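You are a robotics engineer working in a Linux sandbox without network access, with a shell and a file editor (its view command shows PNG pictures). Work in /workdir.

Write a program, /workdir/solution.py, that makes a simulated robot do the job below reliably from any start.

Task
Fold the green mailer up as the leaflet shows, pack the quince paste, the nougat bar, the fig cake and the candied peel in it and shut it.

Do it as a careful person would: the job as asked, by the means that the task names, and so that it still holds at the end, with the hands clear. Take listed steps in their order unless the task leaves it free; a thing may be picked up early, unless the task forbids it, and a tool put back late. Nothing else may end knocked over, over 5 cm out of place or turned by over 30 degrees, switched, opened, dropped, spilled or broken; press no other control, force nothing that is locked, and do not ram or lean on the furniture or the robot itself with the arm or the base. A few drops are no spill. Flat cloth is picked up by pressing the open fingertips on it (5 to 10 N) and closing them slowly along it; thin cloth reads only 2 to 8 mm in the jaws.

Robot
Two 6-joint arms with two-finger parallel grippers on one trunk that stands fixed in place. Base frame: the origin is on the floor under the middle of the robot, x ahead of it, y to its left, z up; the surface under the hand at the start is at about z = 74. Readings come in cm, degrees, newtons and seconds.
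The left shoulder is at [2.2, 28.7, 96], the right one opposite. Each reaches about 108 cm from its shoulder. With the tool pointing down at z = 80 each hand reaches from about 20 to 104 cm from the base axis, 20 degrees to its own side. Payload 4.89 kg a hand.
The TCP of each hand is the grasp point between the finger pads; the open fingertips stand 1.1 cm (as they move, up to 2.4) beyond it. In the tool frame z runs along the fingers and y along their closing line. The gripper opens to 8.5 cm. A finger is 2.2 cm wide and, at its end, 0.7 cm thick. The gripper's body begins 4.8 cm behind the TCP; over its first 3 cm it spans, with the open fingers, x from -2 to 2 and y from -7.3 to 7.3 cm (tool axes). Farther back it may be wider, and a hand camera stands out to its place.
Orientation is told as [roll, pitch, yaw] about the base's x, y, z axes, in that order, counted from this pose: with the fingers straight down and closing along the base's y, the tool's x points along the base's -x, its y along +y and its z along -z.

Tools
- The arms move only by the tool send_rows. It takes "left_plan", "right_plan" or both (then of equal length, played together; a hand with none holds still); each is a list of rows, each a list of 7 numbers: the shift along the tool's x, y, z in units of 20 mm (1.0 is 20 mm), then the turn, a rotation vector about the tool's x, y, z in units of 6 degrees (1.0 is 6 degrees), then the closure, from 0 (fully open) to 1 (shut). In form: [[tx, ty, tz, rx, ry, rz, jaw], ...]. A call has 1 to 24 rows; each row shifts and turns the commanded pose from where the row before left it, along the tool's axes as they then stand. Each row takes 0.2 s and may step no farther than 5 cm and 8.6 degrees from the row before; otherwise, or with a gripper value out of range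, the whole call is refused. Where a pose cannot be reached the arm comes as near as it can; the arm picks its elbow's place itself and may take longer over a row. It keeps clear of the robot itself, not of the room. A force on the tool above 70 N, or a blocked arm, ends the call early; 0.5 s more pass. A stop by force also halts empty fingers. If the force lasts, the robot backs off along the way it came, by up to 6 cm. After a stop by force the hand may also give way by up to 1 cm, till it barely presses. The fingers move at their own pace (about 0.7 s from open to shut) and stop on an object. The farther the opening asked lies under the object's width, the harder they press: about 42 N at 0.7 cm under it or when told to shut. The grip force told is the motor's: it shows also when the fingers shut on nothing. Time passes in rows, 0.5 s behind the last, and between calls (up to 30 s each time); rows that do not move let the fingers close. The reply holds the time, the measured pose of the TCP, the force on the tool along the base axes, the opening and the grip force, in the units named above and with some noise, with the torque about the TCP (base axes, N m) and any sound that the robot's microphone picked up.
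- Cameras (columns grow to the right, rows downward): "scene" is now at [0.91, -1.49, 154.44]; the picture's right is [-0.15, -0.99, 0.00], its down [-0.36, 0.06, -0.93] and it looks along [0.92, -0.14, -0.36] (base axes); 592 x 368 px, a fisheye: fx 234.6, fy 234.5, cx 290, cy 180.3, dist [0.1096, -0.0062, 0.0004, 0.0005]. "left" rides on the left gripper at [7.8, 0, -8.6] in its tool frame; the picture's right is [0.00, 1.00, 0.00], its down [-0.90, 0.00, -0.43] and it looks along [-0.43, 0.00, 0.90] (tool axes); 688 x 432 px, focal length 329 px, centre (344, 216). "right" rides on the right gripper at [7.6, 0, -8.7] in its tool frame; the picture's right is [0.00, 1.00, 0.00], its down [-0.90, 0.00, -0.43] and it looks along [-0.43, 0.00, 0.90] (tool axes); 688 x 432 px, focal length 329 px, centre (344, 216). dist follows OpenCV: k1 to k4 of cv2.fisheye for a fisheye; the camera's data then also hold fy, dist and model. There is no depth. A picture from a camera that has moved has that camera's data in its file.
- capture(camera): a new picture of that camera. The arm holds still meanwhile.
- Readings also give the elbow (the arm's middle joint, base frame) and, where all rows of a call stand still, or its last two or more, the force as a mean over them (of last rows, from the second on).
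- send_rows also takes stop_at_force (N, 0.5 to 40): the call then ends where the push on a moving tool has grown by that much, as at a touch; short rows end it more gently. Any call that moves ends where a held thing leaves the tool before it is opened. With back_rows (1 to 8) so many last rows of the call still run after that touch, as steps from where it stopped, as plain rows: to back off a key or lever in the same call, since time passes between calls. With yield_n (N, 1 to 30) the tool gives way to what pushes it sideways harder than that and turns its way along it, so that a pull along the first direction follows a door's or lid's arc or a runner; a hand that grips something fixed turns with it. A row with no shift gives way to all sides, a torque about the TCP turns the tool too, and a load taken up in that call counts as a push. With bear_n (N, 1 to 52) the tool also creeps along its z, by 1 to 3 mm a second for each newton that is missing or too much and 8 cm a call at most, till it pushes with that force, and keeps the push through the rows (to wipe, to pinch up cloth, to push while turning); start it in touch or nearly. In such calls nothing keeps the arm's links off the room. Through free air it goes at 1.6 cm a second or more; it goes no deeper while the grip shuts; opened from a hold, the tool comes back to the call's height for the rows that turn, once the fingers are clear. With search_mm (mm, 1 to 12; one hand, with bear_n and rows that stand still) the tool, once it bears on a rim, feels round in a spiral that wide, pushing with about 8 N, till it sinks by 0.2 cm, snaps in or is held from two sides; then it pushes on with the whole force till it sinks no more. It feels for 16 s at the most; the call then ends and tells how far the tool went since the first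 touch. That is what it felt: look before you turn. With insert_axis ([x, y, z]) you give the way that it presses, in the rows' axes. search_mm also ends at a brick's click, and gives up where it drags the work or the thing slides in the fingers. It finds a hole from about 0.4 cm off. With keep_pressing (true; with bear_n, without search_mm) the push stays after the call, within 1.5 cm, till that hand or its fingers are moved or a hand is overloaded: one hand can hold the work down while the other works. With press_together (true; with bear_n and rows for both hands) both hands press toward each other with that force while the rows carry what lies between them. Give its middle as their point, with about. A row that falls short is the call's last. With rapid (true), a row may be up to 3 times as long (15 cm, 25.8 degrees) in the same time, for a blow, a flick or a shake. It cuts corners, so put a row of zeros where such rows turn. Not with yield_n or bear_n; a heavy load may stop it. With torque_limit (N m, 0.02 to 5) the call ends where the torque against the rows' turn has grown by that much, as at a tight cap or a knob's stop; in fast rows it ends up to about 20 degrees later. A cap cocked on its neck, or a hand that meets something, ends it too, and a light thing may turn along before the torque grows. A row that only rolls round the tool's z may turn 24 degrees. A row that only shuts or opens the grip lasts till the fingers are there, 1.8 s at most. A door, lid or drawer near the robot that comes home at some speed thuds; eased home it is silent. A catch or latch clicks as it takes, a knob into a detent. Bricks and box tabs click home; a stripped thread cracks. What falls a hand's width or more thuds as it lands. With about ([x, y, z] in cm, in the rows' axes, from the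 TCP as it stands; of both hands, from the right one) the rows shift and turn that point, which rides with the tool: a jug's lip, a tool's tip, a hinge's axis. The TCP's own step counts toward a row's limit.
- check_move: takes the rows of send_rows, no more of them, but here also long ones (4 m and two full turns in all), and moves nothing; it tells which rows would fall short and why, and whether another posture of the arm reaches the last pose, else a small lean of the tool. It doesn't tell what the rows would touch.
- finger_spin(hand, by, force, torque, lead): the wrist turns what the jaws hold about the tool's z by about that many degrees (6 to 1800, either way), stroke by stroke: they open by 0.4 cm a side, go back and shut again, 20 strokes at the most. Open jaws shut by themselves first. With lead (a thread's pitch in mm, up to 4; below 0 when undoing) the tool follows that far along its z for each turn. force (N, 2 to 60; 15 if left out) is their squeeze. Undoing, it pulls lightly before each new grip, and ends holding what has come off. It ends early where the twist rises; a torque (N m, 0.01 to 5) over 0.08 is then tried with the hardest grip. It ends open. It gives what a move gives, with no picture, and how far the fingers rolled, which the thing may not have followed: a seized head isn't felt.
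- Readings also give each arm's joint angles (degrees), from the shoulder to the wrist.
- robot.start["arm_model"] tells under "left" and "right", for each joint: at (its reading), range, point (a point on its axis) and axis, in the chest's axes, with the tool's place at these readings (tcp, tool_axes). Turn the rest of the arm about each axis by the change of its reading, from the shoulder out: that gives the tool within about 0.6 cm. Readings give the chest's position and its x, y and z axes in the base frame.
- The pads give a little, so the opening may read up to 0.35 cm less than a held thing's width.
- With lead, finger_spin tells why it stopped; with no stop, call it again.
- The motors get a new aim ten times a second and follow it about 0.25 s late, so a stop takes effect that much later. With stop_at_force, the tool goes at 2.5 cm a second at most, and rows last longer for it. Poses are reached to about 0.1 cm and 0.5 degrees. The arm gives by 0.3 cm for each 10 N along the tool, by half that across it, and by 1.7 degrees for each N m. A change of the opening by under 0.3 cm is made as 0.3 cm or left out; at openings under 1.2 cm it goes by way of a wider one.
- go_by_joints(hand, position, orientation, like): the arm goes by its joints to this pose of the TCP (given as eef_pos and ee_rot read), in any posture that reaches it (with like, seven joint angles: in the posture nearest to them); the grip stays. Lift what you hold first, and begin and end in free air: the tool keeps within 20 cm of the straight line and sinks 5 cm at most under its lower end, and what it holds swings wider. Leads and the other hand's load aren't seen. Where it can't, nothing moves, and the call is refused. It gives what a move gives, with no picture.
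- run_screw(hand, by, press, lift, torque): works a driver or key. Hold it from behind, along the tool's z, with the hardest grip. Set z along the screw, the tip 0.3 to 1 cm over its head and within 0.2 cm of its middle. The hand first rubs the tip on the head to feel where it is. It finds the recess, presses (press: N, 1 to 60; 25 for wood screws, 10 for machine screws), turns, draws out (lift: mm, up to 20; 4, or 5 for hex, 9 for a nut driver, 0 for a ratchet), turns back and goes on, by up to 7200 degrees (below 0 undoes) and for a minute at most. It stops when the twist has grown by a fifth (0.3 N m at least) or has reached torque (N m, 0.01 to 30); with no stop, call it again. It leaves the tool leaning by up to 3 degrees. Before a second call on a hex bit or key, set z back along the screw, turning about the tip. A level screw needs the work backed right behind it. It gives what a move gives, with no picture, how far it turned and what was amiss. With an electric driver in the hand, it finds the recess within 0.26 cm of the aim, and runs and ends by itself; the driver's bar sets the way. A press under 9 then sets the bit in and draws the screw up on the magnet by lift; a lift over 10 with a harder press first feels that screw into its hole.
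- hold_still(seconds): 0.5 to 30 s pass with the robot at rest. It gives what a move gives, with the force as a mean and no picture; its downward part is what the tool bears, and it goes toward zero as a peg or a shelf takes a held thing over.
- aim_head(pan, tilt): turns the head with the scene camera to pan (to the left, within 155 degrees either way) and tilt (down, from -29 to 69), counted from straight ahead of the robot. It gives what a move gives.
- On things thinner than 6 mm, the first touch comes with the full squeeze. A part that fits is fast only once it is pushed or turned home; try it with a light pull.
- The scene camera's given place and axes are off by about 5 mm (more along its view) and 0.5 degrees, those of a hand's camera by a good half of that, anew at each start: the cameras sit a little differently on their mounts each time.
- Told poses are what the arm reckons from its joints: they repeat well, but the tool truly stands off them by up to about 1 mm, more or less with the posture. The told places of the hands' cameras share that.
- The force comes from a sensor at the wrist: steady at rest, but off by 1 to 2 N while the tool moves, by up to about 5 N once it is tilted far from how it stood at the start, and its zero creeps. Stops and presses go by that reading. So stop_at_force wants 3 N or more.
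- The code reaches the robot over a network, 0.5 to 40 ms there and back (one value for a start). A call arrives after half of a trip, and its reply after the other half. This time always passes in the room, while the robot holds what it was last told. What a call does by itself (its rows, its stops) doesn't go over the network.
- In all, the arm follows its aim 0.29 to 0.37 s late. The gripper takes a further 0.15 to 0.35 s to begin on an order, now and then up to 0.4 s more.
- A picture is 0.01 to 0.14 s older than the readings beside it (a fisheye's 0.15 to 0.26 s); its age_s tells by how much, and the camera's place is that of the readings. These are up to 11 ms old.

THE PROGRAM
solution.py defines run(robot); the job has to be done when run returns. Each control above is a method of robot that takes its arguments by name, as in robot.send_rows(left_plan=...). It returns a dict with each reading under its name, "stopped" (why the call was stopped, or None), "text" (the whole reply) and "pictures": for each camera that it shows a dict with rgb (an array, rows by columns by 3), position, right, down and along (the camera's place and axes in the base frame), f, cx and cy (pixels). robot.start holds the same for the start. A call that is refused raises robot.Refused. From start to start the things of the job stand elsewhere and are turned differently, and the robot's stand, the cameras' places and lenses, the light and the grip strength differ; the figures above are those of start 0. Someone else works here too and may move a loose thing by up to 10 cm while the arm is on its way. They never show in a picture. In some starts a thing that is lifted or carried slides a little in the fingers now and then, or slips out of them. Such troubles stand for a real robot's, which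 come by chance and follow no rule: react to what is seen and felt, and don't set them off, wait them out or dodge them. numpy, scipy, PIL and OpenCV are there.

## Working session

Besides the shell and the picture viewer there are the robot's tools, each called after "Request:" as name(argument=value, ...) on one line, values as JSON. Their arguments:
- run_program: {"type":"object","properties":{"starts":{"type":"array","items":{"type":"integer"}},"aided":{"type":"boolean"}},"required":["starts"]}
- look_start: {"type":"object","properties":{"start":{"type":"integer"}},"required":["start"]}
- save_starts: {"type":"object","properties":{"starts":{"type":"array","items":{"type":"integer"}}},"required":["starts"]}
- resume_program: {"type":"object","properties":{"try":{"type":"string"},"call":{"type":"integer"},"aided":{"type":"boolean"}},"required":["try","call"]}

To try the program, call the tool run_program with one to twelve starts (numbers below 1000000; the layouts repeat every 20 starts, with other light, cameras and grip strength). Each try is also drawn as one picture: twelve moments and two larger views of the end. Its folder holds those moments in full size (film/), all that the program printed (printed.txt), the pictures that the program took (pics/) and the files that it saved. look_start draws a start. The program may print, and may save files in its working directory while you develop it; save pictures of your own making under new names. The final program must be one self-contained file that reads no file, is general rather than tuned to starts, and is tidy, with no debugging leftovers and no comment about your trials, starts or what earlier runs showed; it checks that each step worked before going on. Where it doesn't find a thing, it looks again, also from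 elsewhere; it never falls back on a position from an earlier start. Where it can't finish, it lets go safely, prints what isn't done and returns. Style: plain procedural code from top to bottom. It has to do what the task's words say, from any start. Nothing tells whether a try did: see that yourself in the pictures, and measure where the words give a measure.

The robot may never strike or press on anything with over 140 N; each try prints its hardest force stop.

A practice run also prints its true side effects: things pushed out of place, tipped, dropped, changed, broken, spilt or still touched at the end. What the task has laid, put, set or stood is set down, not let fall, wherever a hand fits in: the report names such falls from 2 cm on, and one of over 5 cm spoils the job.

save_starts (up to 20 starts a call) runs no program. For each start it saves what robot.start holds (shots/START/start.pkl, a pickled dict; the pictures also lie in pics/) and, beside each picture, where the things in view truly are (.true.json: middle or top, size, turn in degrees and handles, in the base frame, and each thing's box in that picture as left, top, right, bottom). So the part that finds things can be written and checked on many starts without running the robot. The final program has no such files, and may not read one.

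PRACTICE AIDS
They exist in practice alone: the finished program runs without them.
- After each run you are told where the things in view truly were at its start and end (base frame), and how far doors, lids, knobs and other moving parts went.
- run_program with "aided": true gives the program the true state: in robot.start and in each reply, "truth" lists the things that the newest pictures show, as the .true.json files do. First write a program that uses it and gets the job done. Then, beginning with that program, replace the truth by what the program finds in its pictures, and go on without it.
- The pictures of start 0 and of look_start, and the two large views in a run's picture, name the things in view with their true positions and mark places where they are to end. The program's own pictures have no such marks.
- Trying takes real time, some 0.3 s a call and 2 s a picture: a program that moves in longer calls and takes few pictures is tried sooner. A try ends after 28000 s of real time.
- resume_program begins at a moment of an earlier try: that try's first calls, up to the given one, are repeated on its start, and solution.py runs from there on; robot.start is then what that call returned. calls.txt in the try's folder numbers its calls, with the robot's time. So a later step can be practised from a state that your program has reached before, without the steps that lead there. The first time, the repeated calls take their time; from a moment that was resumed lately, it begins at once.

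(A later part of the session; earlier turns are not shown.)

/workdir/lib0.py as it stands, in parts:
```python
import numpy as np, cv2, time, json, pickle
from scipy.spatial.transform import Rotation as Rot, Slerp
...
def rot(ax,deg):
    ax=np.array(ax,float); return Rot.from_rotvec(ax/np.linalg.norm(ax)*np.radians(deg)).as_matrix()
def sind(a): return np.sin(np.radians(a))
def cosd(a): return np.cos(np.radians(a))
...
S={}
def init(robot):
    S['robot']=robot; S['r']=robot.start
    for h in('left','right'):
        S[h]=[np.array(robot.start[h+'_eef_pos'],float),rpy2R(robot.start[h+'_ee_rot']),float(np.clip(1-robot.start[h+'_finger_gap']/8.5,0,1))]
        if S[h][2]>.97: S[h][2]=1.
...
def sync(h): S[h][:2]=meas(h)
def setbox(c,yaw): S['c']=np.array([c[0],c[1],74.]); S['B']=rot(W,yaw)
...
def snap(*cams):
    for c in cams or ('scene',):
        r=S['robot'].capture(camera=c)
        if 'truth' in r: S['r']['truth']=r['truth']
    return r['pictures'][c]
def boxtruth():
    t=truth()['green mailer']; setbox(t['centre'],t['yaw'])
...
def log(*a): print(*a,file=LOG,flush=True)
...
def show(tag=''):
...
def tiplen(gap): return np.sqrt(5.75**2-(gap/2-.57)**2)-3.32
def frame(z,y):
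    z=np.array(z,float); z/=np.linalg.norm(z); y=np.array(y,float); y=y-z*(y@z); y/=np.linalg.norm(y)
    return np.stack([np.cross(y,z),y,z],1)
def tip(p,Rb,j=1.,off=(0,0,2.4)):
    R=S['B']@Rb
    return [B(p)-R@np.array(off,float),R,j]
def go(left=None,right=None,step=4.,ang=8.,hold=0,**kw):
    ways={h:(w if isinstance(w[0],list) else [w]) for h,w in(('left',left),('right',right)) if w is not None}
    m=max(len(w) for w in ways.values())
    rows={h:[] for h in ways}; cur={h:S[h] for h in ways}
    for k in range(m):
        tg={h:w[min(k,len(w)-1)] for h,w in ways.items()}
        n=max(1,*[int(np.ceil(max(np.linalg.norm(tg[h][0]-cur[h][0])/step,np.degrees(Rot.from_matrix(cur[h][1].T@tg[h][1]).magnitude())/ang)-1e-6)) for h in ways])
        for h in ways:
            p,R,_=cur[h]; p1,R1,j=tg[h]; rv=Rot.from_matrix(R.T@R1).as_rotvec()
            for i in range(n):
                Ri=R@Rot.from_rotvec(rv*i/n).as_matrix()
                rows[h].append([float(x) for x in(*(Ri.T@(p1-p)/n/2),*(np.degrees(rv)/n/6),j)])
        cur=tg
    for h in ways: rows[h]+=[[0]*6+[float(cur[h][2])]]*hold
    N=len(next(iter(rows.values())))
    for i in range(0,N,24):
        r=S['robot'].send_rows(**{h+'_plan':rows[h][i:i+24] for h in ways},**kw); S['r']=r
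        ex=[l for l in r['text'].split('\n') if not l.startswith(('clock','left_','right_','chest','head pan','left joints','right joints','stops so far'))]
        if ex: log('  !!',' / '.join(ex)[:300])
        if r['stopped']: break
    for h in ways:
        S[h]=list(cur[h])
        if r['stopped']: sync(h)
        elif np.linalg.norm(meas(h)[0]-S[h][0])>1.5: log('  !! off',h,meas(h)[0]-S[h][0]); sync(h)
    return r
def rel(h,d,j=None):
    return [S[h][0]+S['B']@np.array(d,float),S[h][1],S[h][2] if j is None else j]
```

View /workdir/pics/a.png

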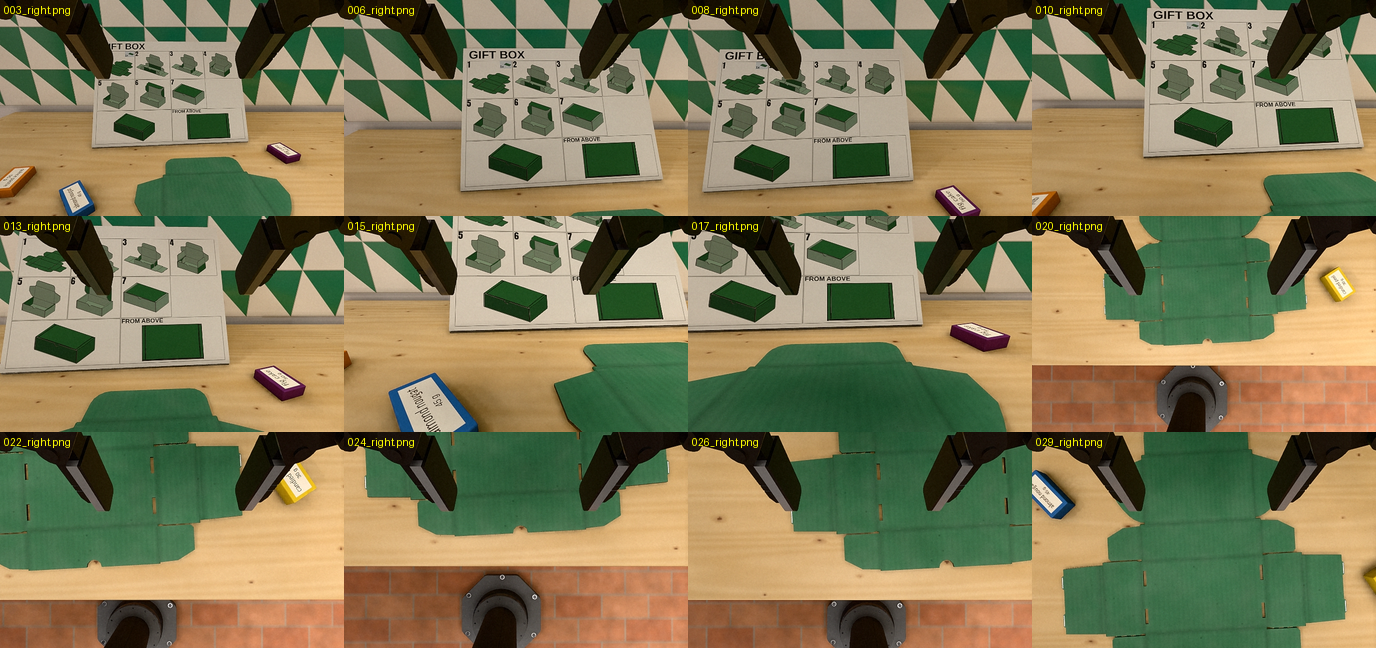

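```bash
cd /workdir; cat >> lib0.py <<'E'
def chk(h,*poses):
    p,R,_=S[h]; rows=[]
    for p1,R1,j in poses:
        rows.append([float(x) for x in(*(R.T@(p1-p)/2),*(np.degrees(Rot.from_matrix(R.T@R1).as_rotvec())/6),j)]); p,R=p1,R1
    try: r=S['robot'].check_move(**{h+'_plan':rows})
    except Exception as e: return 'EXC '+str(e)
    return r['text'].replace('\n',' / ')
E
cat > solution.py <<'E'
exec(open('/workdir/lib0.py').read())
def run(robot):
    init(robot); setbox([0,0],-90)
    D=frame(-W,-U)
    first=True
    for x in (33,37,41):
      for pitch in (15,25,35):
        s=f'x{x} p{pitch}: '
        for y in (6,-4,-14):
          for lean in (0,20,40):
            R=rot(V,lean)@rot(U,pitch)@D
            t=chk('right',tip([-y,x,10],R),tip([-y,x,-2.5],R))
            if first: log(t); first=False
            s+=f" y{y}l{lean}:"+('ok' if 'short' not in t and 'meet' not in t else 'BODY' if 'body' in t else 'X')
        log(s)
    log(t)
    log(json.dumps(robot.start['arm_model']))
E
```

```text
(no output)
```

Request:
run_program(starts=[4], aided=true)

```text
start 4: the program ran to its end; ended at 3 s after 81 calls; force stops 0; side effects: none; picture: runs/014_start4/film.png
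truly, at the start (base frame, cm): green mailer middle [54.4, -8.0, 74.1], turned -87.0 degrees; quince paste middle [74.0, 30.1, 74.9], turned -173.0 degrees; green mailer inside top [54.8, -8.0, 74.3], turned -87.0 degrees; nougat bar middle [69.8, 16.0, 74.8], turned 44.0 degrees; fig cake middle [83.1, -26.7, 74.9], turned 17.0 degrees; candied peel middle [55.7, -36.5, 74.8], turned 34.0 degrees; green mailer left inner wall middle [53.4, 11.1, 74.1], turned to 0.0 degrees (shut 90.0, open 0.0); green mailer left wall top middle [53.5, 7.9, 74.1], turned to 0.0 degrees (shut 90.0, open 0.0); green mailer left outer wall middle [53.7, 4.7, 74.1], turned to -0.0 degrees (shut 90.0, open 0.0); green mailer right inner wall middle [55.4, -27.2, 74.1], turned to 0.0 degrees (shut 90.0, open 0.0); green mailer right wall top middle [55.2, -24.0, 74.1], turned to 0.0 degrees (shut 90.0, open 0.0); green mailer right outer wall middle [55.1, -20.8, 74.1], turned to -0.0 degrees (shut 90.0, open 0.0); green mailer left back ear middle [62.1, 4.4, 74.1], turned to 0.0 degrees (shut 90.0, open 0.0); green mailer left front ear middle [45.3, 3.5, 74.1], turned to -0.0 degrees (shut 90.0, open 0.0); green mailer right front ear middle [46.6, -20.4, 74.1], turned to -0.0 degrees (shut 90.0, open 0.0); green mailer right back ear middle [63.4, -19.5, 74.1], turned to 0.0 degrees (shut 90.0, open 0.0)
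truly, at the end (base frame, cm): green mailer middle [54.4, -8.0, 74.1], turned -87.0 degrees; quince paste middle [74.0, 30.1, 74.9], turned -173.0 degrees; green mailer inside top [54.8, -8.0, 74.3], turned -87.0 degrees; nougat bar middle [69.8, 16.0, 74.8], turned 44.0 degrees; fig cake middle [83.1, -26.7, 74.9], turned 17.0 degrees; candied peel middle [55.7, -36.5, 74.8], turned 34.0 degrees; green mailer left inner wall middle [53.4, 11.1, 74.1], turned to 0.0 degrees (shut 90.0, open 0.0); green mailer left wall top middle [53.5, 7.9, 74.1], turned to 0.0 degrees (shut 90.0, open 0.0); green mailer left outer wall middle [53.7, 4.7, 74.1], turned to -0.0 degrees (shut 90.0, open 0.0); green mailer right inner wall middle [55.4, -27.2, 74.1], turned to 0.0 degrees (shut 90.0, open 0.0); green mailer right wall top middle [55.2, -24.0, 74.1], turned to 0.0 degrees (shut 90.0, open 0.0); green mailer right outer wall middle [55.1, -20.8, 74.1], turned to -0.0 degrees (shut 90.0, open 0.0); green mailer left back ear middle [62.1, 4.4, 74.1], turned to 0.0 degrees (shut 90.0, open 0.0); green mailer left front ear middle [45.3, 3.5, 74.1], turned to -0.0 degrees (shut 90.0, open 0.0); green mailer right front ear middle [46.6, -20.4, 74.1], turned to -0.0 degrees (shut 90.0, open 0.0); green mailer right back ear middle [63.4, -19.5, 74.1], turned to 0.0 degrees (shut 90.0, open 0.0)
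truly, parts that move: green mailer left inner wall turns from 90 (shut) to 0 (open) degrees: 0 at the start, 0 to 0 on the way, 0 at the end; green mailer left wall top turns from 90 (shut) to 0 (open) degrees: 0 at the start, 0 to 0 on the way, 0 at the end; green mailer left outer wall turns from 90 (shut) to 0 (open) degrees: -0 at the start, -0 to -0 on the way, -0 at the end; green mailer right inner wall turns from 90 (shut) to 0 (open) degrees: 0 at the start, 0 to 0 on the way, 0 at the end; green mailer right wall top turns from 90 (shut) to 0 (open) degrees: 0 at the start, 0 to 0 on the way, 0 at the end; green mailer right outer wall turns from 90 (shut) to 0 (open) degrees: -0 at the start, -0 to -0 on the way, -0 at the end; green mailer left back ear turns from 90 (shut) to 0 (open) degrees: 0 at the start, 0 to 0 on the way, 0 at the end; green mailer left front ear turns from 90 (shut) to 0 (open) degrees: -0 at the start, -0 to -0 on the way, -0 at the end
```

```bash
cd /workdir; cat log.txt
```

```text
every row is in reach
x33 p15:  y6l0:ok y6l20:ok y6l40:ok y-4l0:ok y-4l20:ok y-4l40:ok y-14l0:ok y-14l20:BODY y-14l40:BODY
x33 p25:  y6l0:ok y6l20:ok y6l40:BODY y-4l0:ok y-4l20:ok y-4l40:BODY y-14l0:ok y-14l20:BODY y-14l40:BODY
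x33 p35:  y6l0:ok y6l20:ok y6l40:BODY y-4l0:ok y-4l20:ok y-4l40:BODY y-14l0:ok y-14l20:BODY y-14l40:BODY
x37 p15:  y6l0:ok y6l20:ok y6l40:ok y-4l0:ok y-4l20:ok y-4l40:ok y-14l0:ok y-14l20:ok y-14l40:BODY
x37 p25:  y6l0:ok y6l20:ok y6l40:BODY y-4l0:ok y-4l20:ok y-4l40:BODY y-14l0:ok y-14l20:ok y-14l40:BODY
x37 p35:  y6l0:ok y6l20:ok y6l40:BODY y-4l0:ok y-4l20:ok y-4l40:BODY y-14l0:ok y-14l20:BODY y-14l40:BODY
x41 p15:  y6l0:ok y6l20:ok y6l40:ok y-4l0:ok y-4l20:ok y-4l40:ok y-14l0:ok y-14l20:ok y-14l40:ok
x41 p25:  y6l0:ok y6l20:ok y6l40:ok y-4l0:ok y-4l20:ok y-4l40:ok y-14l0:ok y-14l20:ok y-14l40:BODY
x41 p35:  y6l0:ok y6l20:ok y6l40:BODY y-4l0:ok y-4l20:ok y-4l40:BODY y-14l0:ok y-14l20:BODY y-14l40:BODY
right hand would fall short: row 1, 2 (row 1: the arm would meet the robot's body; short by 3.1 cm and 6.0 degrees; no clear posture reaches the last pose from here; it does with the tool turned by [-9.0, 12.0, 2.0] degrees about the base axes)
{"left": {"at": [16.97, 9.81, 0.0, 97.06, 106.76, 90.19, 16.83], "range": [[-170.0, 170.0], [-95.0, 112.0], [0.0, 0.0], [2.0, 164.0], [-66.0, 273.0], [-170.0, 170.0], [-175.0, 175.0]], "point": [[6.0, 42.0, 0.0], [1.97, 28.8, 0.0], [1.97, 28.8, 0.0], [12.72, 39.22, 41.88], [48.6, 28.27, 30.5], [44.9, 16.12, 30.5], [54.45, 13.24, 20.48]], "axis": [[0.0, 0.0, -1.0], [0.2918, 0.9565, 0.0], [0.0, 0.0, 0.0], [0.2918, 0.9565, 0.0], [-0.2918, -0.9565, 0.0], [0.9565, -0.2918, -0.0019], [0.0009, -0.0037, 1.0]], "slides": [false, false, false, false, false, false, false], "tcp": [54.44, 13.29, 6.28], "tool_axes": [[-1.0, 0.0024, 0.0009], [0.0024, 1.0, 0.0037], [-0.0009, 0.0037, -1.0]]}, "right": {"at": [1.03, 1.43, 0.0, 104.16, 105.61, 90.0, 1.02], "range": [[-170.0, 170.0], [-95.0, 112.0], [0.0, 0.0], [2.0, 164.0], [-66.0, 273.0], [-170.0,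 170.0], [-175.0, 175.0]], "point": [[6.0, -42.0, 0.0], [5.75, -28.2, 0.0], [5.75, -28.2, 0.0], [7.05, -41.28, 42.49], [44.8, -40.61, 31.95], [44.57, -27.91, 31.95], [54.58, -27.73, 21.95]], "axis": [[0.0, 0.0, 1.0], [-0.0179, 0.9998, 0.0], [0.0, 0.0, 0.0], [-0.0179, 0.9998, 0.0], [0.0179, -0.9998, 0.0], [-0.9998, -0.0179, -0.0003], [0.0003, 0.0001, -1.0]], "slides": [false, false, false, false, false, false, false], "tcp": [54.58, -27.73, 7.75], "tool_axes": [[-1.0, -0.0001, -0.0003], [-0.0001, 1.0, 0.0001], [0.0003, 0.0001, -1.0]]}}
```

```bash
cd /workdir; cat > ops.py <<'E'
D=frame(-W,-U)
def A(*a): return np.array(a,float)
def sup(R,n): return abs(n@R[:,0])*1.1+abs(n@R[:,1])*.7
def press(h,p,R,j=1.,deep=.6):
    gap=8.5*(1-j); off=(0,0,tiplen(gap))
    low=abs(R[2,0])*1.1+abs(R[2,1])*(.7+gap/2)
    return [tip(A(*p,.3+low+z),R,j,off) for z in (6,.8,-deep)]
def drag(dv):
    l=press('left',(-13,0),D,deep=.3); r=press('right',(13,0),D,deep=.3)
    go(left=l[:2],right=r[:2],hold=1); go(left=l[2],right=r[2],step=.5,hold=1); show('pressed')
    go(left=rel('left',[0,dv,0]),right=rel('right',[0,dv,0]),step=1.5,hold=1); show('dragged')
    go(left=rel('left',[0,0,8]),right=rel('right',[0,0,8]))
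RR=rot(U,25)@D
def crease_back():
    RL=rot(U,-20)@rot(V,-35)@rot(W,-90)@D
    l=press('left',(-3,8.7),RL)
    go(left=l[:2],right=[tip([5,-15,8],RR),tip([5,-15,-3.],RR)],hold=1)
    go(left=l[2],right=tip([5,-12,-3.],RR),step=1,hold=1); show('hold')
    at=lambda a: tip(A(5,5.65-17.02*cosd(a),17.02*sind(a))+RR@A(1.1,0,2),RR)
    go(right=[at(a) for a in range(0,71,10)],hold=2); show('up')
    go(right=[at(a) for a in range(60,19,-10)]+[tip([5,-17,4],RR)],hold=1); show('down')
def front_wall():
    RL=rot(U,-40)@D
    l=press('left',(-4.2,-1),RL,.2,.8)
    go(left=[rel('left',[0,0,6]),tip([-4.2,1,12],RL,.2),tip([-4.2,.2,4.5],RL,.2)],right=tip([5,-15,-3],RR),hold=1); show('over')
    go(left=l[1:],step=1,hold=1); show('hold')
    def at(a):
        if a<=60: return tip(A(5,-5.65-5.72*cosd(a),5.72*sind(a))+RR@A(1.1,0,2),RR)
        n=A(0,-sind(a),-cosd(a)); d=A(0,-cosd(a),sind(a))
        return tip(A(5,-5.65,.15)+d*3.9+n*(.15+sup(RR,n)),RR)
    go(right=[tip([5,-12,-3],RR)]+[at(a) for a in (0,15,30,45,60,75,90,105,120,135,146)],hold=2); show('over')
    go(right=[at(a) for a in (135,120,100,80,60)]+[tip([5,-14,10],RR)]); show('back')
def back_wall():
    RL=rot(V,-30)@rot(W,90)@D
    l=press('left',(-17.5,0),RL,0,.8)
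    RB=rot(U,10)@D
    go(left=[rel('left',[0,2,10]),tip([-17.5,0,12],RL,0)]+l[:2],right=[tip([8,-10,22],RB),tip([3,20,22],RB),tip([3,28.5,16],RB),tip([3,28.5,6.5],RB)],hold=1)
    go(left=l[2],step=.6,hold=1); show('hold')
    def at(a):
        if a<=90: return tip(A(3,5.65+21.8*cosd(a),21.8*sind(a))+RB@A(-1.1,0,2.8),RB)
        n=A(0,sind(a),-cosd(a)); d=A(0,cosd(a),sind(a))
        return tip(A(3,5.65,.15)+d*18+n*(.15+sup(RB,n)),RB)
    go(right=[at(a) for a in (30,40,50,60,70,80,90,100,110,120,130,140)]); show('140')
    go(right=at(151),step=2,hold=2); show('over')
    go(right=[at(a) for a in (140,130,120,110,100,90,80,70,62)]+[tip([8,22,26],RB)]); show('back')
    go(left=rel('left',[-3,0,10]),right=tip([22,10,26],D))
E
cat > solution.py <<'E'
exec(open('/workdir/lib0.py').read()); exec(open('/workdir/ops.py').read())
def run(robot):
    init(robot); boxtruth()
    drag((48.5+8.4-S['c'][0])*1.08); snap(); boxtruth(); show('at edge')
    crease_back(); snap()
    front_wall(); snap(); boxtruth()
    back_wall(); snap(); show('end')
E
```

```text
(no output)
```

Request:
run_program(starts=[2], aided=true)

```text
start 2: the program ran to its end; ended at 45 s after 23 calls; force stops 2, the hardest at 93 N; side effects: none; picture: runs/015_start2/film.png
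truly, at the start (base frame, cm): green mailer middle [66.0, -10.1, 74.1], turned -91.0 degrees; quince paste middle [71.8, 21.7, 74.9], turned 14.0 degrees; green mailer inside top [66.4, -10.1, 74.3], turned -91.0 degrees; nougat bar middle [87.4, 9.5, 74.8], turned -157.0 degrees; fig cake middle [55.8, -45.0, 74.9], turned -163.0 degrees; candied peel middle [66.6, -39.1, 74.8], turned -16.0 degrees; green mailer left inner wall middle [66.3, 9.1, 74.1], turned to 0.0 degrees (shut 90.0, open 0.0); green mailer left wall top middle [66.3, 5.9, 74.1], turned to 0.0 degrees (shut 90.0, open 0.0); green mailer left outer wall middle [66.2, 2.7, 74.1], turned to -0.0 degrees (shut 90.0, open 0.0); green mailer left front ear middle [57.8, 2.0, 74.1], turned to -0.0 degrees (shut 90.0, open 0.0); green mailer left back ear middle [74.6, 1.8, 74.1], turned to 0.0 degrees (shut 90.0, open 0.0); green mailer front wall middle [57.5, -9.9, 74.1], turned to 0.0 degrees (shut 90.0, open 0.0); green mailer left lid wing middle [83.2, 0.5, 74.1], turned to 0.0 degrees (shut 90.0, open 0.0); green mailer back wall middle [74.6, -10.2, 74.1], turned to -0.0 degrees (shut 90.0, open 0.0); green mailer right inner wall middle [65.8, -29.2, 74.1], turned to 0.0 degrees (shut 90.0, open 0.0); green mailer right wall top middle [65.8, -26.0, 74.1], turned to 0.0 degrees (shut 90.0, open 0.0)
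truly, at the end (base frame, cm): green mailer middle [60.5, -9.9, 74.2], turned -90.0 degrees; quince paste middle [71.8, 21.7, 74.9], turned 14.0 degrees; green mailer inside top [60.9, -9.9, 74.3], turned -90.0 degrees; nougat bar middle [87.4, 9.5, 74.8], turned -157.0 degrees; fig cake middle [55.8, -45.0, 74.9], turned -163.0 degrees; candied peel middle [66.6, -39.1, 74.8], turned -16.0 degrees; green mailer left inner wall middle [60.5, 9.3, 74.1], turned to 0.0 degrees (shut 90.0, open 0.0); green mailer left wall top middle [60.5, 6.1, 74.1], turned to -0.0 degrees (shut 90.0, open 0.0); green mailer left outer wall middle [60.5, 2.9, 74.2], turned to -0.0 degrees (shut 90.0, open 0.0); green mailer left back ear middle [68.9, 2.1, 74.2], turned to 0.0 degrees (shut 90.0, open 0.0); green mailer left front ear middle [52.1, 2.1, 74.2], turned to 0.1 degrees (shut 90.0, open 0.0); green mailer left lid wing middle [77.5, 1.0, 74.2], turned to 0.0 degrees (shut 90.0, open 0.0); green mailer back wall middle [69.1, -9.9, 74.1], turned to -0.0 degrees (shut 90.0, open 0.0); green mailer front wall middle [52.0, -9.9, 74.2], turned to 0.0 degrees (shut 90.0, open 0.0); green mailer lid middle [77.5, -9.8, 74.1], turned to 0.0 degrees (shut 90.0, open 0.0); green mailer right back ear middle [68.9, -21.8, 74.2], turned to 0.1 degrees (shut 90.0, open 0.0)
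truly, parts that move: green mailer left inner wall turns from 90 (shut) to 0 (open) degrees: 0 at the start, 0 to 0 on the way, 0 at the end; green mailer left wall top turns from 90 (shut) to 0 (open) degrees: 0 at the start, 0 to 0.5 on the way, -0 at the end; green mailer left outer wall turns from 90 (shut) to 0 (open) degrees: -0 at the start, -0 to -0 on the way, -0 at the end; green mailer left front ear turns from 90 (shut) to 0 (open) degrees: -0 at the start, -0 to 0.1 on the way, 0.1 at the end; green mailer left back ear turns from 90 (shut) to 0 (open) degrees: 0 at the start, 0 to 0 on the way, 0 at the end; green mailer front wall turns from 90 (shut) to 0 (open) degrees: 0 at the start, 0 to 0.1 on the way, 0 at the end; green mailer left lid wing turns from 90 (shut) to 0 (open) degrees: 0 at the start, 0 to 0 on the way, 0 at the end; green mailer back wall turns from 90 (shut) to 0 (open) degrees: -0 at the start, -0 to 0.1 on the way, -0 at the end
```

```bash
cd /workdir; cat log.txt; CX=58 CY=-10 python mont.py c=2
```

```text
[4] pressed |l -13.00 -0.03 0.21 F -0.3 -1.1 4.5 |r 13.05 -0.00 0.28 F 0.4 -1.0 7.3 |M 66.0 -10.1 74.1 -91 0 |
[6] dragged |l -12.98 -9.69 0.21 F -0.4 2.9 6.9 |r 13.04 -9.65 0.30 F 0.6 3.3 6.2 |M 60.0 -10.0 74.2 -92 0 |
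[8] at edge |l -12.90 -4.03 7.95 F 0.2 -0.2 -0.6 |r 13.08 -3.56 7.96 F 0.3 0.2 -0.3 |
[13] hold |l -2.96 8.76 0.81 F -2.8 -3.0 7.5 |r 5.06 -12.81 -3.06 F 3.7 -22.6 3.1 |
[16] up |l -2.96 8.79 0.81 F -3.3 -3.5 7.9 |r 5.07 -0.28 13.75 F 0.9 -0.3 -0.6 |
[18] down |l -2.96 8.79 0.81 F -3.4 -3.4 8.0 |r 5.04 -16.95 4.05 F 1.1 0.6 0.1 |
[22] over |l -4.20 0.69 5.05 F -2.6 -1.5 3.4 g6.79 |r 5.03 -14.97 -2.97 F 1.3 0.2 0.3 |
[24] hold |l -4.18 -1.04 0.83 F -3.6 -5.0 18.4 g6.93 |r 5.03 -14.98 -2.96 F 1.1 0.3 -0.1 |M 60.0 -10.0 74.1 -92 0 |
  !! stopped in row 7 (right hand): the force on the tool passed its limit at 93 N (the readings are from after the stop); the commanded pose is now the measured one
[26] over |l -4.17 -0.97 0.90 F -3.6 -3.0 7.8 g6.79 |r 5.15 -12.36 -0.07 F 1.0 1.6 15.6 |M 60.1 -10.0 74.1 -92 0 |
  !! stopped in row 3 (right hand): the force on the tool passed its limit at 70 N (the readings are from after the stop); the commanded pose is now the measured one
[27] back |l -4.14 -0.91 0.90 F -2.3 -2.0 4.6 g6.79 |r 5.17 -10.32 0.46 F 1.2 0.2 1.1 |M 60.5 -9.9 74.1 -90 0 |
[35] hold |l -17.47 0.15 0.77 F -0.5 -0.8 0.7 g8.53 |r 2.94 28.47 6.60 F 1.1 0.1 0.2 |M 60.5 -9.9 74.2 -90 0 |
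[38] 140 |l -17.47 0.14 0.77 F -0.8 -0.6 0.8 g8.53 |r 2.94 -7.57 12.58 F 0.7 0.5 0.0 |
[40] over |l -17.47 0.14 0.76 F -1.0 -0.9 0.8 g8.53 |r 2.93 -9.75 9.64 F 0.3 0.6 0.2 |
[43] back |l -17.47 0.14 0.76 F -1.3 -0.8 0.6 g8.53 |r 7.92 21.91 26.07 F 0.5 0.1 0.2 |
[45] end |l -20.41 0.10 10.67 F -0.9 -1.6 -0.3 g8.47 |r 21.89 9.89 26.08 F -0.3 0.4 0.0 |
/workdir/runs/015_start2 ['006_scene', '012_scene', '018_scene', '029_scene']
```

View /workdir/pics/a.png

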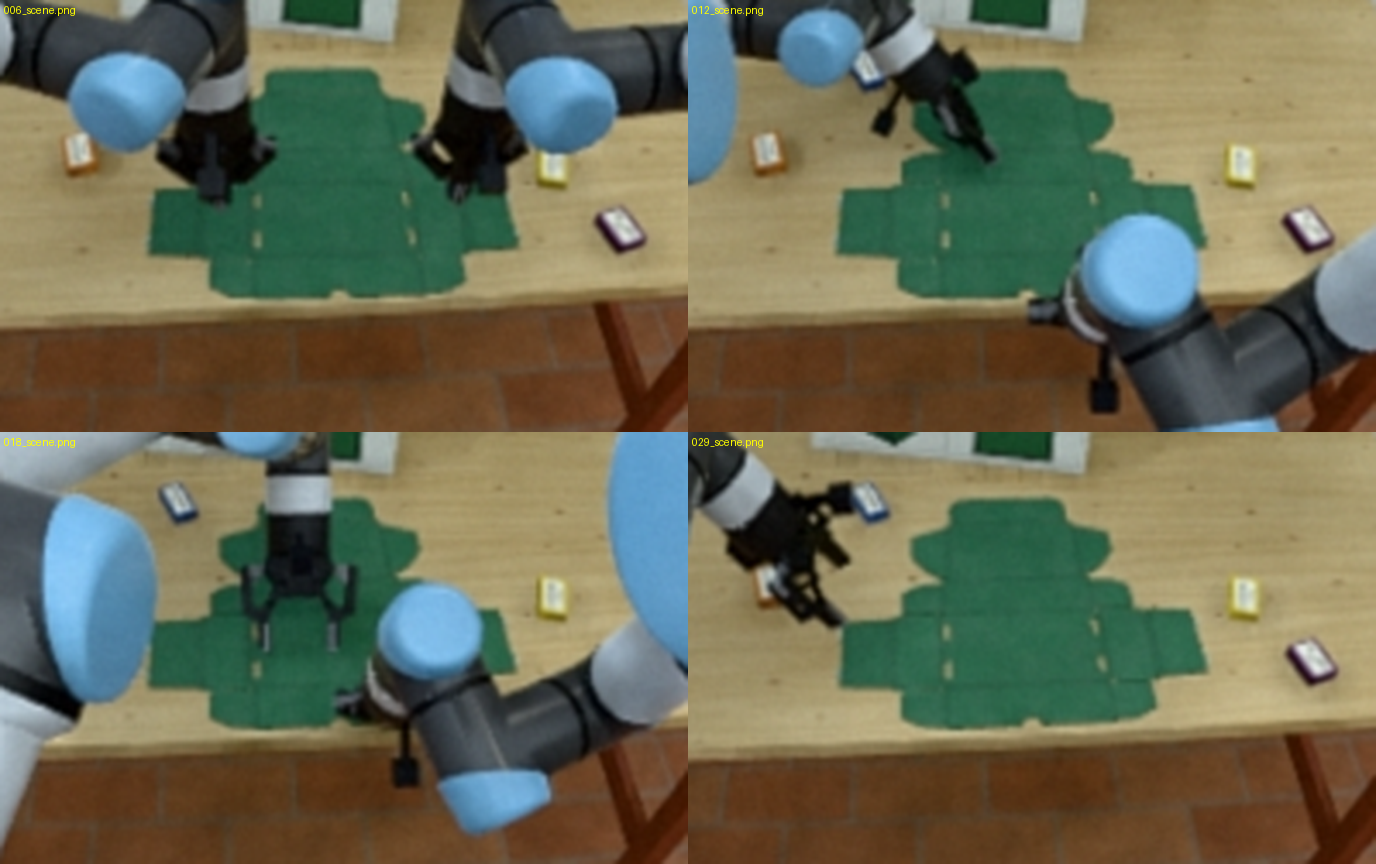

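```bash
cd /workdir; python - <<'E'
s=open('lib0.py').read()
s=s.replace("""        if r['stopped']: sync(h)
        elif np""","""        if np""").replace("    return r\ndef rel","    if r['stopped']:\n        sync('left'); sync('right'); raise RuntimeError('stopped')\n    return r\ndef rel")
open('lib0.py','w').write(s)
s=open('ops.py').read()
i=s.index('def drag'); j=s.index('RR=')
s=s[:i]+'''def shift(c1,yaw1):
    c0=S['c'][:2].copy(); yaw0=np.degrees(np.arctan2(S['B'][1,0],S['B'][0,0]))
    P={'left':A(-15.6,7.1,.05),'right':A(15.6,-7.1,.05)}
    go(**{h:[tip(p+np.sign(p)*A(1,1,z),D) for z in (6,1)] for h,p in P.items()},hold=1)
    go(**{h:[tip(p+np.sign(p)*A(1,1,0),D),tip(p,D)] for h,p in P.items()},step=.7); show('caged')
    w={h:[] for h in P}
    for t in np.linspace(0,1,5)[1:]:
        setbox(c0+t*(np.array(c1)-c0),yaw0+t*(yaw1-yaw0))
        for h in P: w[h].append(tip(P[h],D))
    go(**w,step=2,hold=1); show('moved')
    go(**{h:[tip(p+np.sign(p)*A(.6,.6,z),D) for z in (0,8)] for h,p in P.items()})
'''+s[j:]
open('ops.py','w').write(s)
E
cat > solution.py <<'E'
exec(open('/workdir/lib0.py').read()); exec(open('/workdir/ops.py').read())
def run(robot):
    init(robot); boxtruth()
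    shift((48.5+8.2,-8),-90); snap(); boxtruth(); show('at edge')
    crease_back(); snap()
    front_wall(); snap(); boxtruth()
    back_wall(); snap(); show('end')
E
```

```text
(no output)
```

Request:
run_program(starts=[2], aided=true)

```text
start 2: the program crashed; ended at 32 s after 16 calls; force stops 0; side effects: none; picture: runs/016_start2/film.png
truly, at the start (base frame, cm): green mailer middle [66.0, -10.1, 74.1], turned -91.0 degrees; quince paste middle [71.8, 21.7, 74.9], turned 14.0 degrees; green mailer inside top [66.4, -10.1, 74.3], turned -91.0 degrees; nougat bar middle [87.4, 9.5, 74.8], turned -157.0 degrees; fig cake middle [55.8, -45.0, 74.9], turned -163.0 degrees; candied peel middle [66.6, -39.1, 74.8], turned -16.0 degrees; green mailer left inner wall middle [66.3, 9.1, 74.1], turned to 0.0 degrees (shut 90.0, open 0.0); green mailer left wall top middle [66.3, 5.9, 74.1], turned to 0.0 degrees (shut 90.0, open 0.0); green mailer left outer wall middle [66.2, 2.7, 74.1], turned to -0.0 degrees (shut 90.0, open 0.0); green mailer left front ear middle [57.8, 2.0, 74.1], turned to -0.0 degrees (shut 90.0, open 0.0); green mailer left back ear middle [74.6, 1.8, 74.1], turned to 0.0 degrees (shut 90.0, open 0.0); green mailer front wall middle [57.5, -9.9, 74.1], turned to 0.0 degrees (shut 90.0, open 0.0); green mailer left lid wing middle [83.2, 0.5, 74.1], turned to 0.0 degrees (shut 90.0, open 0.0); green mailer back wall middle [74.6, -10.2, 74.1], turned to -0.0 degrees (shut 90.0, open 0.0); green mailer right inner wall middle [65.8, -29.2, 74.1], turned to 0.0 degrees (shut 90.0, open 0.0); green mailer right wall top middle [65.8, -26.0, 74.1], turned to 0.0 degrees (shut 90.0, open 0.0)
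truly, at the end (base frame, cm): green mailer middle [58.2, -8.2, 74.2], turned -84.0 degrees; quince paste middle [71.8, 21.7, 74.9], turned 14.0 degrees; green mailer inside top [58.6, -8.1, 74.3], turned -84.0 degrees; nougat bar middle [87.4, 9.5, 74.8], turned -157.0 degrees; fig cake middle [55.8, -45.0, 74.9], turned -163.0 degrees; candied peel middle [66.6, -39.1, 74.8], turned -16.0 degrees; green mailer front wall middle [51.5, -8.9, 76.8], turned to 69.1 degrees (shut 90.0, open 0.0); green mailer back wall middle [66.4, -7.3, 75.4], turned to 24.7 degrees (shut 90.0, open 0.0); green mailer left outer wall middle [56.8, 4.5, 74.2], turned to 0.2 degrees (shut 90.0, open 0.0); green mailer left front ear middle [50.2, 3.0, 76.7], turned to -1.4 degrees (shut 90.0, open 0.0); green mailer left back ear middle [65.0, 4.6, 75.3], turned to 0.0 degrees (shut 90.0, open 0.0); green mailer left wall top middle [56.4, 7.7, 74.2], turned to 0.0 degrees (shut 90.0, open 0.0); green mailer lid middle [74.0, -6.4, 78.9], turned to 0.2 degrees (shut 90.0, open 0.0); green mailer left lid wing middle [72.9, 4.3, 78.9], turned to 0.2 degrees (shut 90.0, open 0.0); green mailer left inner wall middle [56.1, 10.9, 74.2], turned to -0.0 degrees (shut 90.0, open 0.0); green mailer right front ear middle [52.8, -20.8, 76.7], turned to -1.4 degrees (shut 90.0, open 0.0)
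truly, parts that move: green mailer left inner wall turns from 90 (shut) to 0 (open) degrees: 0 at the start, 0 to 0 on the way, -0 at the end; green mailer left wall top turns from 90 (shut) to 0 (open) degrees: 0 at the start, 0 to 0 on the way, 0 at the end; green mailer left outer wall turns from 90 (shut) to 0 (open) degrees: -0 at the start, -0.1 to 0.2 on the way, 0.2 at the end; green mailer left front ear turns from 90 (shut) to 0 (open) degrees: -0 at the start, -1.5 to -0 on the way, -1.4 at the end; green mailer left back ear turns from 90 (shut) to 0 (open) degrees: 0 at the start, 0 to 0 on the way, 0 at the end; green mailer front wall turns from 90 (shut) to 0 (open) degrees: 0 at the start, 0 to 135.2 on the way, 69.1 at the end; green mailer left lid wing turns from 90 (shut) to 0 (open) degrees: 0 at the start, 0 to 0.2 on the way, 0.2 at the end; green mailer back wall turns from 90 (shut) to 0 (open) degrees: -0 at the start, -0 to 64.4 on the way, 24.7 at the end
Traceback (most recent call last):
  File "solution.py", line 7, in run
    back_wall(); snap(); show('end')
    ~~~~~~~~~^^
  File "<string>", line 43, in back_wall
  File "<string>", line 85, in go
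RuntimeError: stopped
```

```bash
cd /workdir; cat log.txt; CX=58 CY=-10 python mont.py c=2 s=.8
```

```text
[4] caged |l -15.59 7.15 0.14 F 0.1 -0.2 0.1 |r 15.62 -7.12 0.04 F 0.6 -0.1 0.3 |M 66.0 -10.1 74.1 -91 0 |
[7] moved |l -15.61 7.13 0.08 F -0.4 0.2 0.2 |r 15.65 -7.11 0.07 F 0.9 0.5 0.4 |M 57.5 -8.0 74.2 -88 0 |
[8] at edge |l -15.91 7.51 8.03 F -0.1 -0.5 -0.4 |r 15.90 -9.04 8.00 F 0.4 0.2 -0.1 |
[14] hold |l -3.01 8.72 0.82 F -3.1 -3.5 6.4 |r 5.03 -11.99 -3.01 F 0.8 -0.2 -0.6 |
[16] up |l -2.97 8.92 0.97 F -2.1 1.2 8.3 |r 5.04 -0.33 13.70 F 0.8 -2.0 -0.5 |M 61.3 -8.0 79.8 -87 68 | BW=64 FW=5 lid=4
[19] down |l -3.00 8.83 0.85 F -2.8 -0.4 6.1 |r 5.01 -17.03 3.97 F 1.1 0.4 0.0 |M 58.2 -8.1 76.7 -87 26 | BW=26 FW=1 lid=1
[23] over |l -4.19 0.65 5.11 F -3.0 -1.4 3.8 g6.79 |r 5.04 -15.00 -3.02 F 0.9 0.3 0.2 |
[25] hold |l -4.15 -1.00 0.85 F -4.1 -4.1 18.8 g6.93 |r 5.04 -15.01 -3.00 F 0.8 -0.2 0.2 |M 57.5 -8.1 74.1 -87 0 | BW=25
[29] over |l -4.13 -0.79 0.82 F -2.4 1.6 16.3 g6.99 |r 5.01 -2.64 2.81 F -0.4 -4.2 3.7 |M 58.2 -8.2 74.1 -84 0 | FW=135 LFE=-2 RFE=-2
[31] back |l -4.14 -0.80 0.82 F -3.2 1.5 16.5 g6.99 |r 5.09 -14.00 9.92 F 1.0 0.6 -0.1 | FW=69 lid=0
  !! stopped in row 3 (left hand): the held thing left the tool; the commanded pose is now the measured one
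  !! off left [  2.48 -13.43   5.89]
  !! off right [-39.57  -7.91  11.81]
/workdir/runs/016_start2 ['006_scene', '012_scene', '019_scene']
```

View /workdir/pics/a.png

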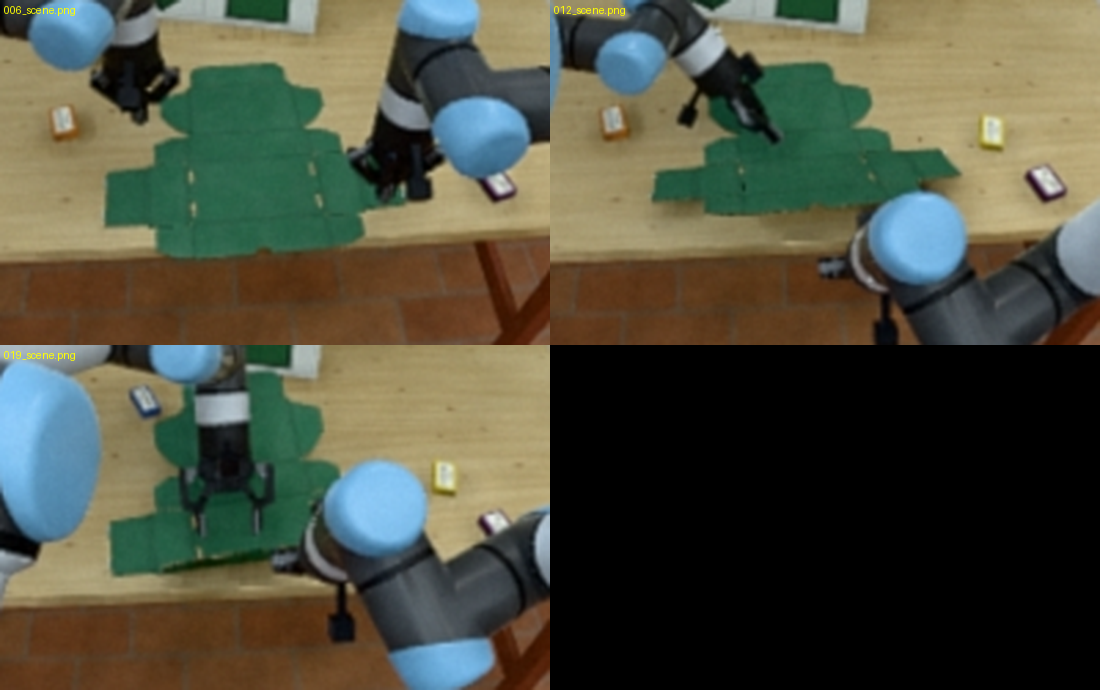

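```bash
cd /workdir; python - <<'E'
s=open('lib0.py').read()
i=s.index('def go('); j=s.index('def rel(')
s=s[:i]+'''def go(left=None,right=None,step=4.,ang=8.,hold=0,**kw):
    ways={h:(w if isinstance(w[0],list) else [w]) for h,w in(('left',left),('right',right)) if w is not None}
    m=max(len(w) for w in ways.values())
    path={h:[] for h in ways}; cur={h:S[h] for h in ways}
    for k in range(m):
        tg={h:w[min(k,len(w)-1)] for h,w in ways.items()}
        n=max(1,*[int(np.ceil(max(np.linalg.norm(tg[h][0]-cur[h][0])/step,np.degrees(Rot.from_matrix(cur[h][1].T@tg[h][1]).magnitude())/ang)-1e-6)) for h in ways])
        for h in ways:
            p,R,_=cur[h]; p1,R1,j=tg[h]; rv=Rot.from_matrix(R.T@R1).as_rotvec()
            path[h]+=[[p+(p1-p)*i/n,R@Rot.from_rotvec(rv*i/n).as_matrix(),j] for i in range(1,n+1)]
        cur=tg
    for h in ways: path[h]+=[path[h][-1]]*hold
    N=len(next(iter(path.values()))); i=0
    while i<N:
        rows={}
        for h in ways:
            rows[h+'_plan']=[]; p,R,_=S[h]
            for p1,R1,j in path[h][i:i+24]:
                rows[h+'_plan'].append([float(x) for x in(*(R.T@(p1-p)/2),*(np.degrees(Rot.from_matrix(R.T@R1).as_rotvec())/6),j)]); p,R=p1,R1
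        r=S['robot'].send_rows(**rows,**kw); S['r']=r
        ex=[l for l in r['text'].split('\\n') if not l.startswith(('clock','left_','right_','chest','head pan','left joints','right joints','stops so far'))]
        if ex: log('  !!',' / '.join(ex)[:300])
        if r['stopped']:
            sync('left'); sync('right')
            if 'held thing' not in r['stopped']:
                if kw: return r
                raise RuntimeError('stopped')
            k=int(re.search(r'row (\\d+)',r['text']).group(1))
            i+=max(0,k-2)
            for h in ways: S[h][2]=path[h][i][2]
            h0=next(iter(ways))
            rest={h:path[h][i:] for h in ways}
            return go(**rest,step=step+.01,ang=ang+.01)
        i=min(N,i+24)
        for h in ways: S[h]=list(path[h][i-1])
        if 'reach' in r['text'] or 'short' in r['text']: show('short'); raise RuntimeError('short')
    return r
'''+s[j:]
s=s.replace('import numpy as np,','import re, numpy as np,')
open('lib0.py','w').write(s)
s=open('ops.py').read()
s=s.replace("low=abs(R[2,0])*1.1+abs(R[2,1])*(.7+gap/2)","low=.75*(abs(R[2,0])*1.1+abs(R[2,1])*.7)+abs(R[2,1])*gap/2")
s=s.replace("press('left',(-4.2,-1),RL,.2,.8)","press('left',(-2.8,-.5),RL,0,.8)").replace("tip([-4.2,1,12],RL,.2),tip([-4.2,.2,4.5],RL,.2)","tip([-2.8,1,12],RL,0),tip([-2.8,.5,4.5],RL,0)")
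i=s.index('def front_wall'); j=s.index('def back_wall')
s=s[:i]+s[i:j].replace('[5,','[3,').replace('A(5,','A(3,').replace('135,146','135,150')+s[j:]
s=s.replace("P={'left':A(-15.6,7.1,.05),'right':A(15.6,-7.1,.05)}","P={'left':A(-15.4,6.8,.05),'right':A(15.4,-6.8,.05)}")
s+='''
def Mx(s): return np.diag([s,1.,1.])
def mir(s,R): return Mx(s)@R@np.diag([1.,s,1.])
def T(s,p,R,j=1.,off=None):
    return tip(Mx(s)@np.array(p,float),mir(s,R),j,(0,0,tiplen(8.5*(1-j))) if off is None else off)
def hands(s): return ('right','left') if s>0 else ('left','right')
DR=frame(-W,-V)
def pinch(s,tilt=8,lift=0,j=1.,back=0):
    R=rot(U,tilt)@rot(V,-25)@DR
    p=A(-3.5,-5.65,.15+lift)+rot(U,tilt)@A(0,0,2.6)-back*R[:,2]
    return T(s,p,R,j,(0,0,2.4))
def grab_front(s):
    w,h=hands(s)
    go(**{h:[pinch(s,15,j=.5,back=9),pinch(s,15,j=.5)]},hold=1)
    go(**{h:pinch(s,15)},hold=4); show('pinched')
    go(**{h:pinch(s)},hold=1); show('held')
def ear_path(s,f,R,v0,angs):
    out=[]
    for a in angs:
        d=A(cosd(a),-f*sind(a),0); n=A(-sind(a),-f*cosd(a),0)
        out.append(T(s,A(9.5,f*v0,2.9)+d*3.6-n*(.15+sup(R,n)),R))
    return out
def ears(s):
    w,h=hands(s)
    R=rot(V,20)@DR
    go(**{w:[T(s,[20,-9,14],R),T(s,[13.3,-9.5,7],R),T(s,[13.3,-9.5,2.9],R)]+ear_path(s,-1,R,6.05,(0,20,40,60,80,100,120,135,150))},step=3,hold=2); show('front ear')
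    go(**{w:ear_path(s,-1,R,6.05,(130,110,90,70,55))+[T(s,[17,-4,4],R)]},step=3); show('back')
    R=rot(U,15)@rot(V,45)@DR
    go(**{w:[T(s,[19,0,4],R),T(s,[19,11,3.2],R),T(s,[13.3,11,2.9],R)]+ear_path(s,1,R,6.7,(0,20,40,60,80,100,120,135,150))},step=3,hold=2); show('back ear')
    go(**{w:ear_path(s,1,R,6.7,(130,110,90,70,55))+[T(s,[19,3,4],R),T(s,[22,0,12],R)]},step=3); show('back')
'''
open('ops.py','w').write(s)
E
cat > solution.py <<'E'
exec(open('/workdir/lib0.py').read()); exec(open('/workdir/ops.py').read())
def run(robot):
    init(robot); boxtruth()
    shift((48.5+8.2,-8),-90); snap(); boxtruth(); show('at edge')
    crease_back(); snap()
    front_wall(); snap(); boxtruth()
    back_wall(); snap(); boxtruth(); show('end')
    grab_front(1); snap('left'); ears(1); snap('left','scene'); show('end')
E
```

```text
(no output)
```

Request:
run_program(starts=[2], aided=true)

```text
start 2: the program ran to its end; ended at 71 s after 33 calls; force stops 0; side effects: gift box front is still touched; picture: runs/017_start2/film.png
truly, at the start (base frame, cm): green mailer middle [66.0, -10.1, 74.1], turned -91.0 degrees; quince paste middle [71.8, 21.7, 74.9], turned 14.0 degrees; green mailer inside top [66.4, -10.1, 74.3], turned -91.0 degrees; nougat bar middle [87.4, 9.5, 74.8], turned -157.0 degrees; fig cake middle [55.8, -45.0, 74.9], turned -163.0 degrees; candied peel middle [66.6, -39.1, 74.8], turned -16.0 degrees; green mailer left inner wall middle [66.3, 9.1, 74.1], turned to 0.0 degrees (shut 90.0, open 0.0); green mailer left wall top middle [66.3, 5.9, 74.1], turned to 0.0 degrees (shut 90.0, open 0.0); green mailer left outer wall middle [66.2, 2.7, 74.1], turned to -0.0 degrees (shut 90.0, open 0.0); green mailer left front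 ear middle [57.8, 2.0, 74.1], turned to -0.0 degrees (shut 90.0, open 0.0); green mailer left back ear middle [74.6, 1.8, 74.1], turned to 0.0 degrees (shut 90.0, open 0.0); green mailer front wall middle [57.5, -9.9, 74.1], turned to 0.0 degrees (shut 90.0, open 0.0); green mailer left lid wing middle [83.2, 0.5, 74.1], turned to 0.0 degrees (shut 90.0, open 0.0); green mailer back wall middle [74.6, -10.2, 74.1], turned to -0.0 degrees (shut 90.0, open 0.0); green mailer right inner wall middle [65.8, -29.2, 74.1], turned to 0.0 degrees (shut 90.0, open 0.0); green mailer right wall top middle [65.8, -26.0, 74.1], turned to 0.0 degrees (shut 90.0, open 0.0)
truly, at the end (base frame, cm): green mailer middle [57.8, -8.7, 74.2], turned -84.0 degrees; quince paste middle [71.8, 21.7, 74.9], turned 14.0 degrees; green mailer inside top [58.2, -8.6, 74.3], turned -84.0 degrees; nougat bar middle [87.4, 9.5, 74.8], turned -157.0 degrees; fig cake middle [55.8, -45.0, 74.9], turned -163.0 degrees; candied peel middle [66.6, -39.1, 74.8], turned -16.0 degrees; green mailer front wall middle [51.8, -9.3, 77.1], turned to 81.6 degrees (shut 90.0, open 0.0); green mailer left front ear middle [50.5, 2.6, 77.0], turned to -0.5 degrees (shut 90.0, open 0.0); green mailer left outer wall middle [56.5, 4.0, 74.2], turned to 0.1 degrees (shut 90.0, open 0.0); green mailer left wall top middle [56.1, 7.2, 74.2], turned to -0.4 degrees (shut 90.0, open 0.0); green mailer back wall middle [64.7, -7.9, 76.8], turned to 65.3 degrees (shut 90.0, open 0.0); green mailer right inner wall middle [59.9, -27.7, 74.2], turned to -0.0 degrees (shut 90.0, open 0.0); green mailer right front ear middle [55.3, -19.0, 77.3], turned to 77.5 degrees (shut 90.0, open 0.0); green mailer left back ear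 middle [63.4, 4.0, 76.6], turned to -1.0 degrees (shut 90.0, open 0.0); green mailer right wall top middle [59.5, -24.6, 74.2], turned to -0.0 degrees (shut 90.0, open 0.0); green mailer left inner wall middle [55.8, 10.4, 74.2], turned to 0.3 degrees (shut 90.0, open 0.0)
truly, parts that move: green mailer left inner wall turns from 90 (shut) to 0 (open) degrees: 0 at the start, -0.1 to 0.6 on the way, 0.3 at the end; green mailer left wall top turns from 90 (shut) to 0 (open) degrees: 0 at the start, -0.5 to 0 on the way, -0.4 at the end; green mailer left outer wall turns from 90 (shut) to 0 (open) degrees: -0 at the start, -0.1 to 0.4 on the way, 0.1 at the end; green mailer left front ear turns from 90 (shut) to 0 (open) degrees: -0 at the start, -13.9 to -0 on the way, -0.5 at the end; green mailer left back ear turns from 90 (shut) to 0 (open) degrees: 0 at the start, -3.3 to 0.1 on the way, -1 at the end; green mailer front wall turns from 90 (shut) to 0 (open) degrees: 0 at the start, -0.2 to 141.7 on the way, 81.6 at the end; green mailer left lid wing turns from 90 (shut) to 0 (open) degrees: 0 at the start, 0 to 0.1 on the way, 0.1 at the end; green mailer back wall turns from 90 (shut) to 0 (open) degrees: -0 at the start, -0 to 69.4 on the way, 65.3 at the end
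```

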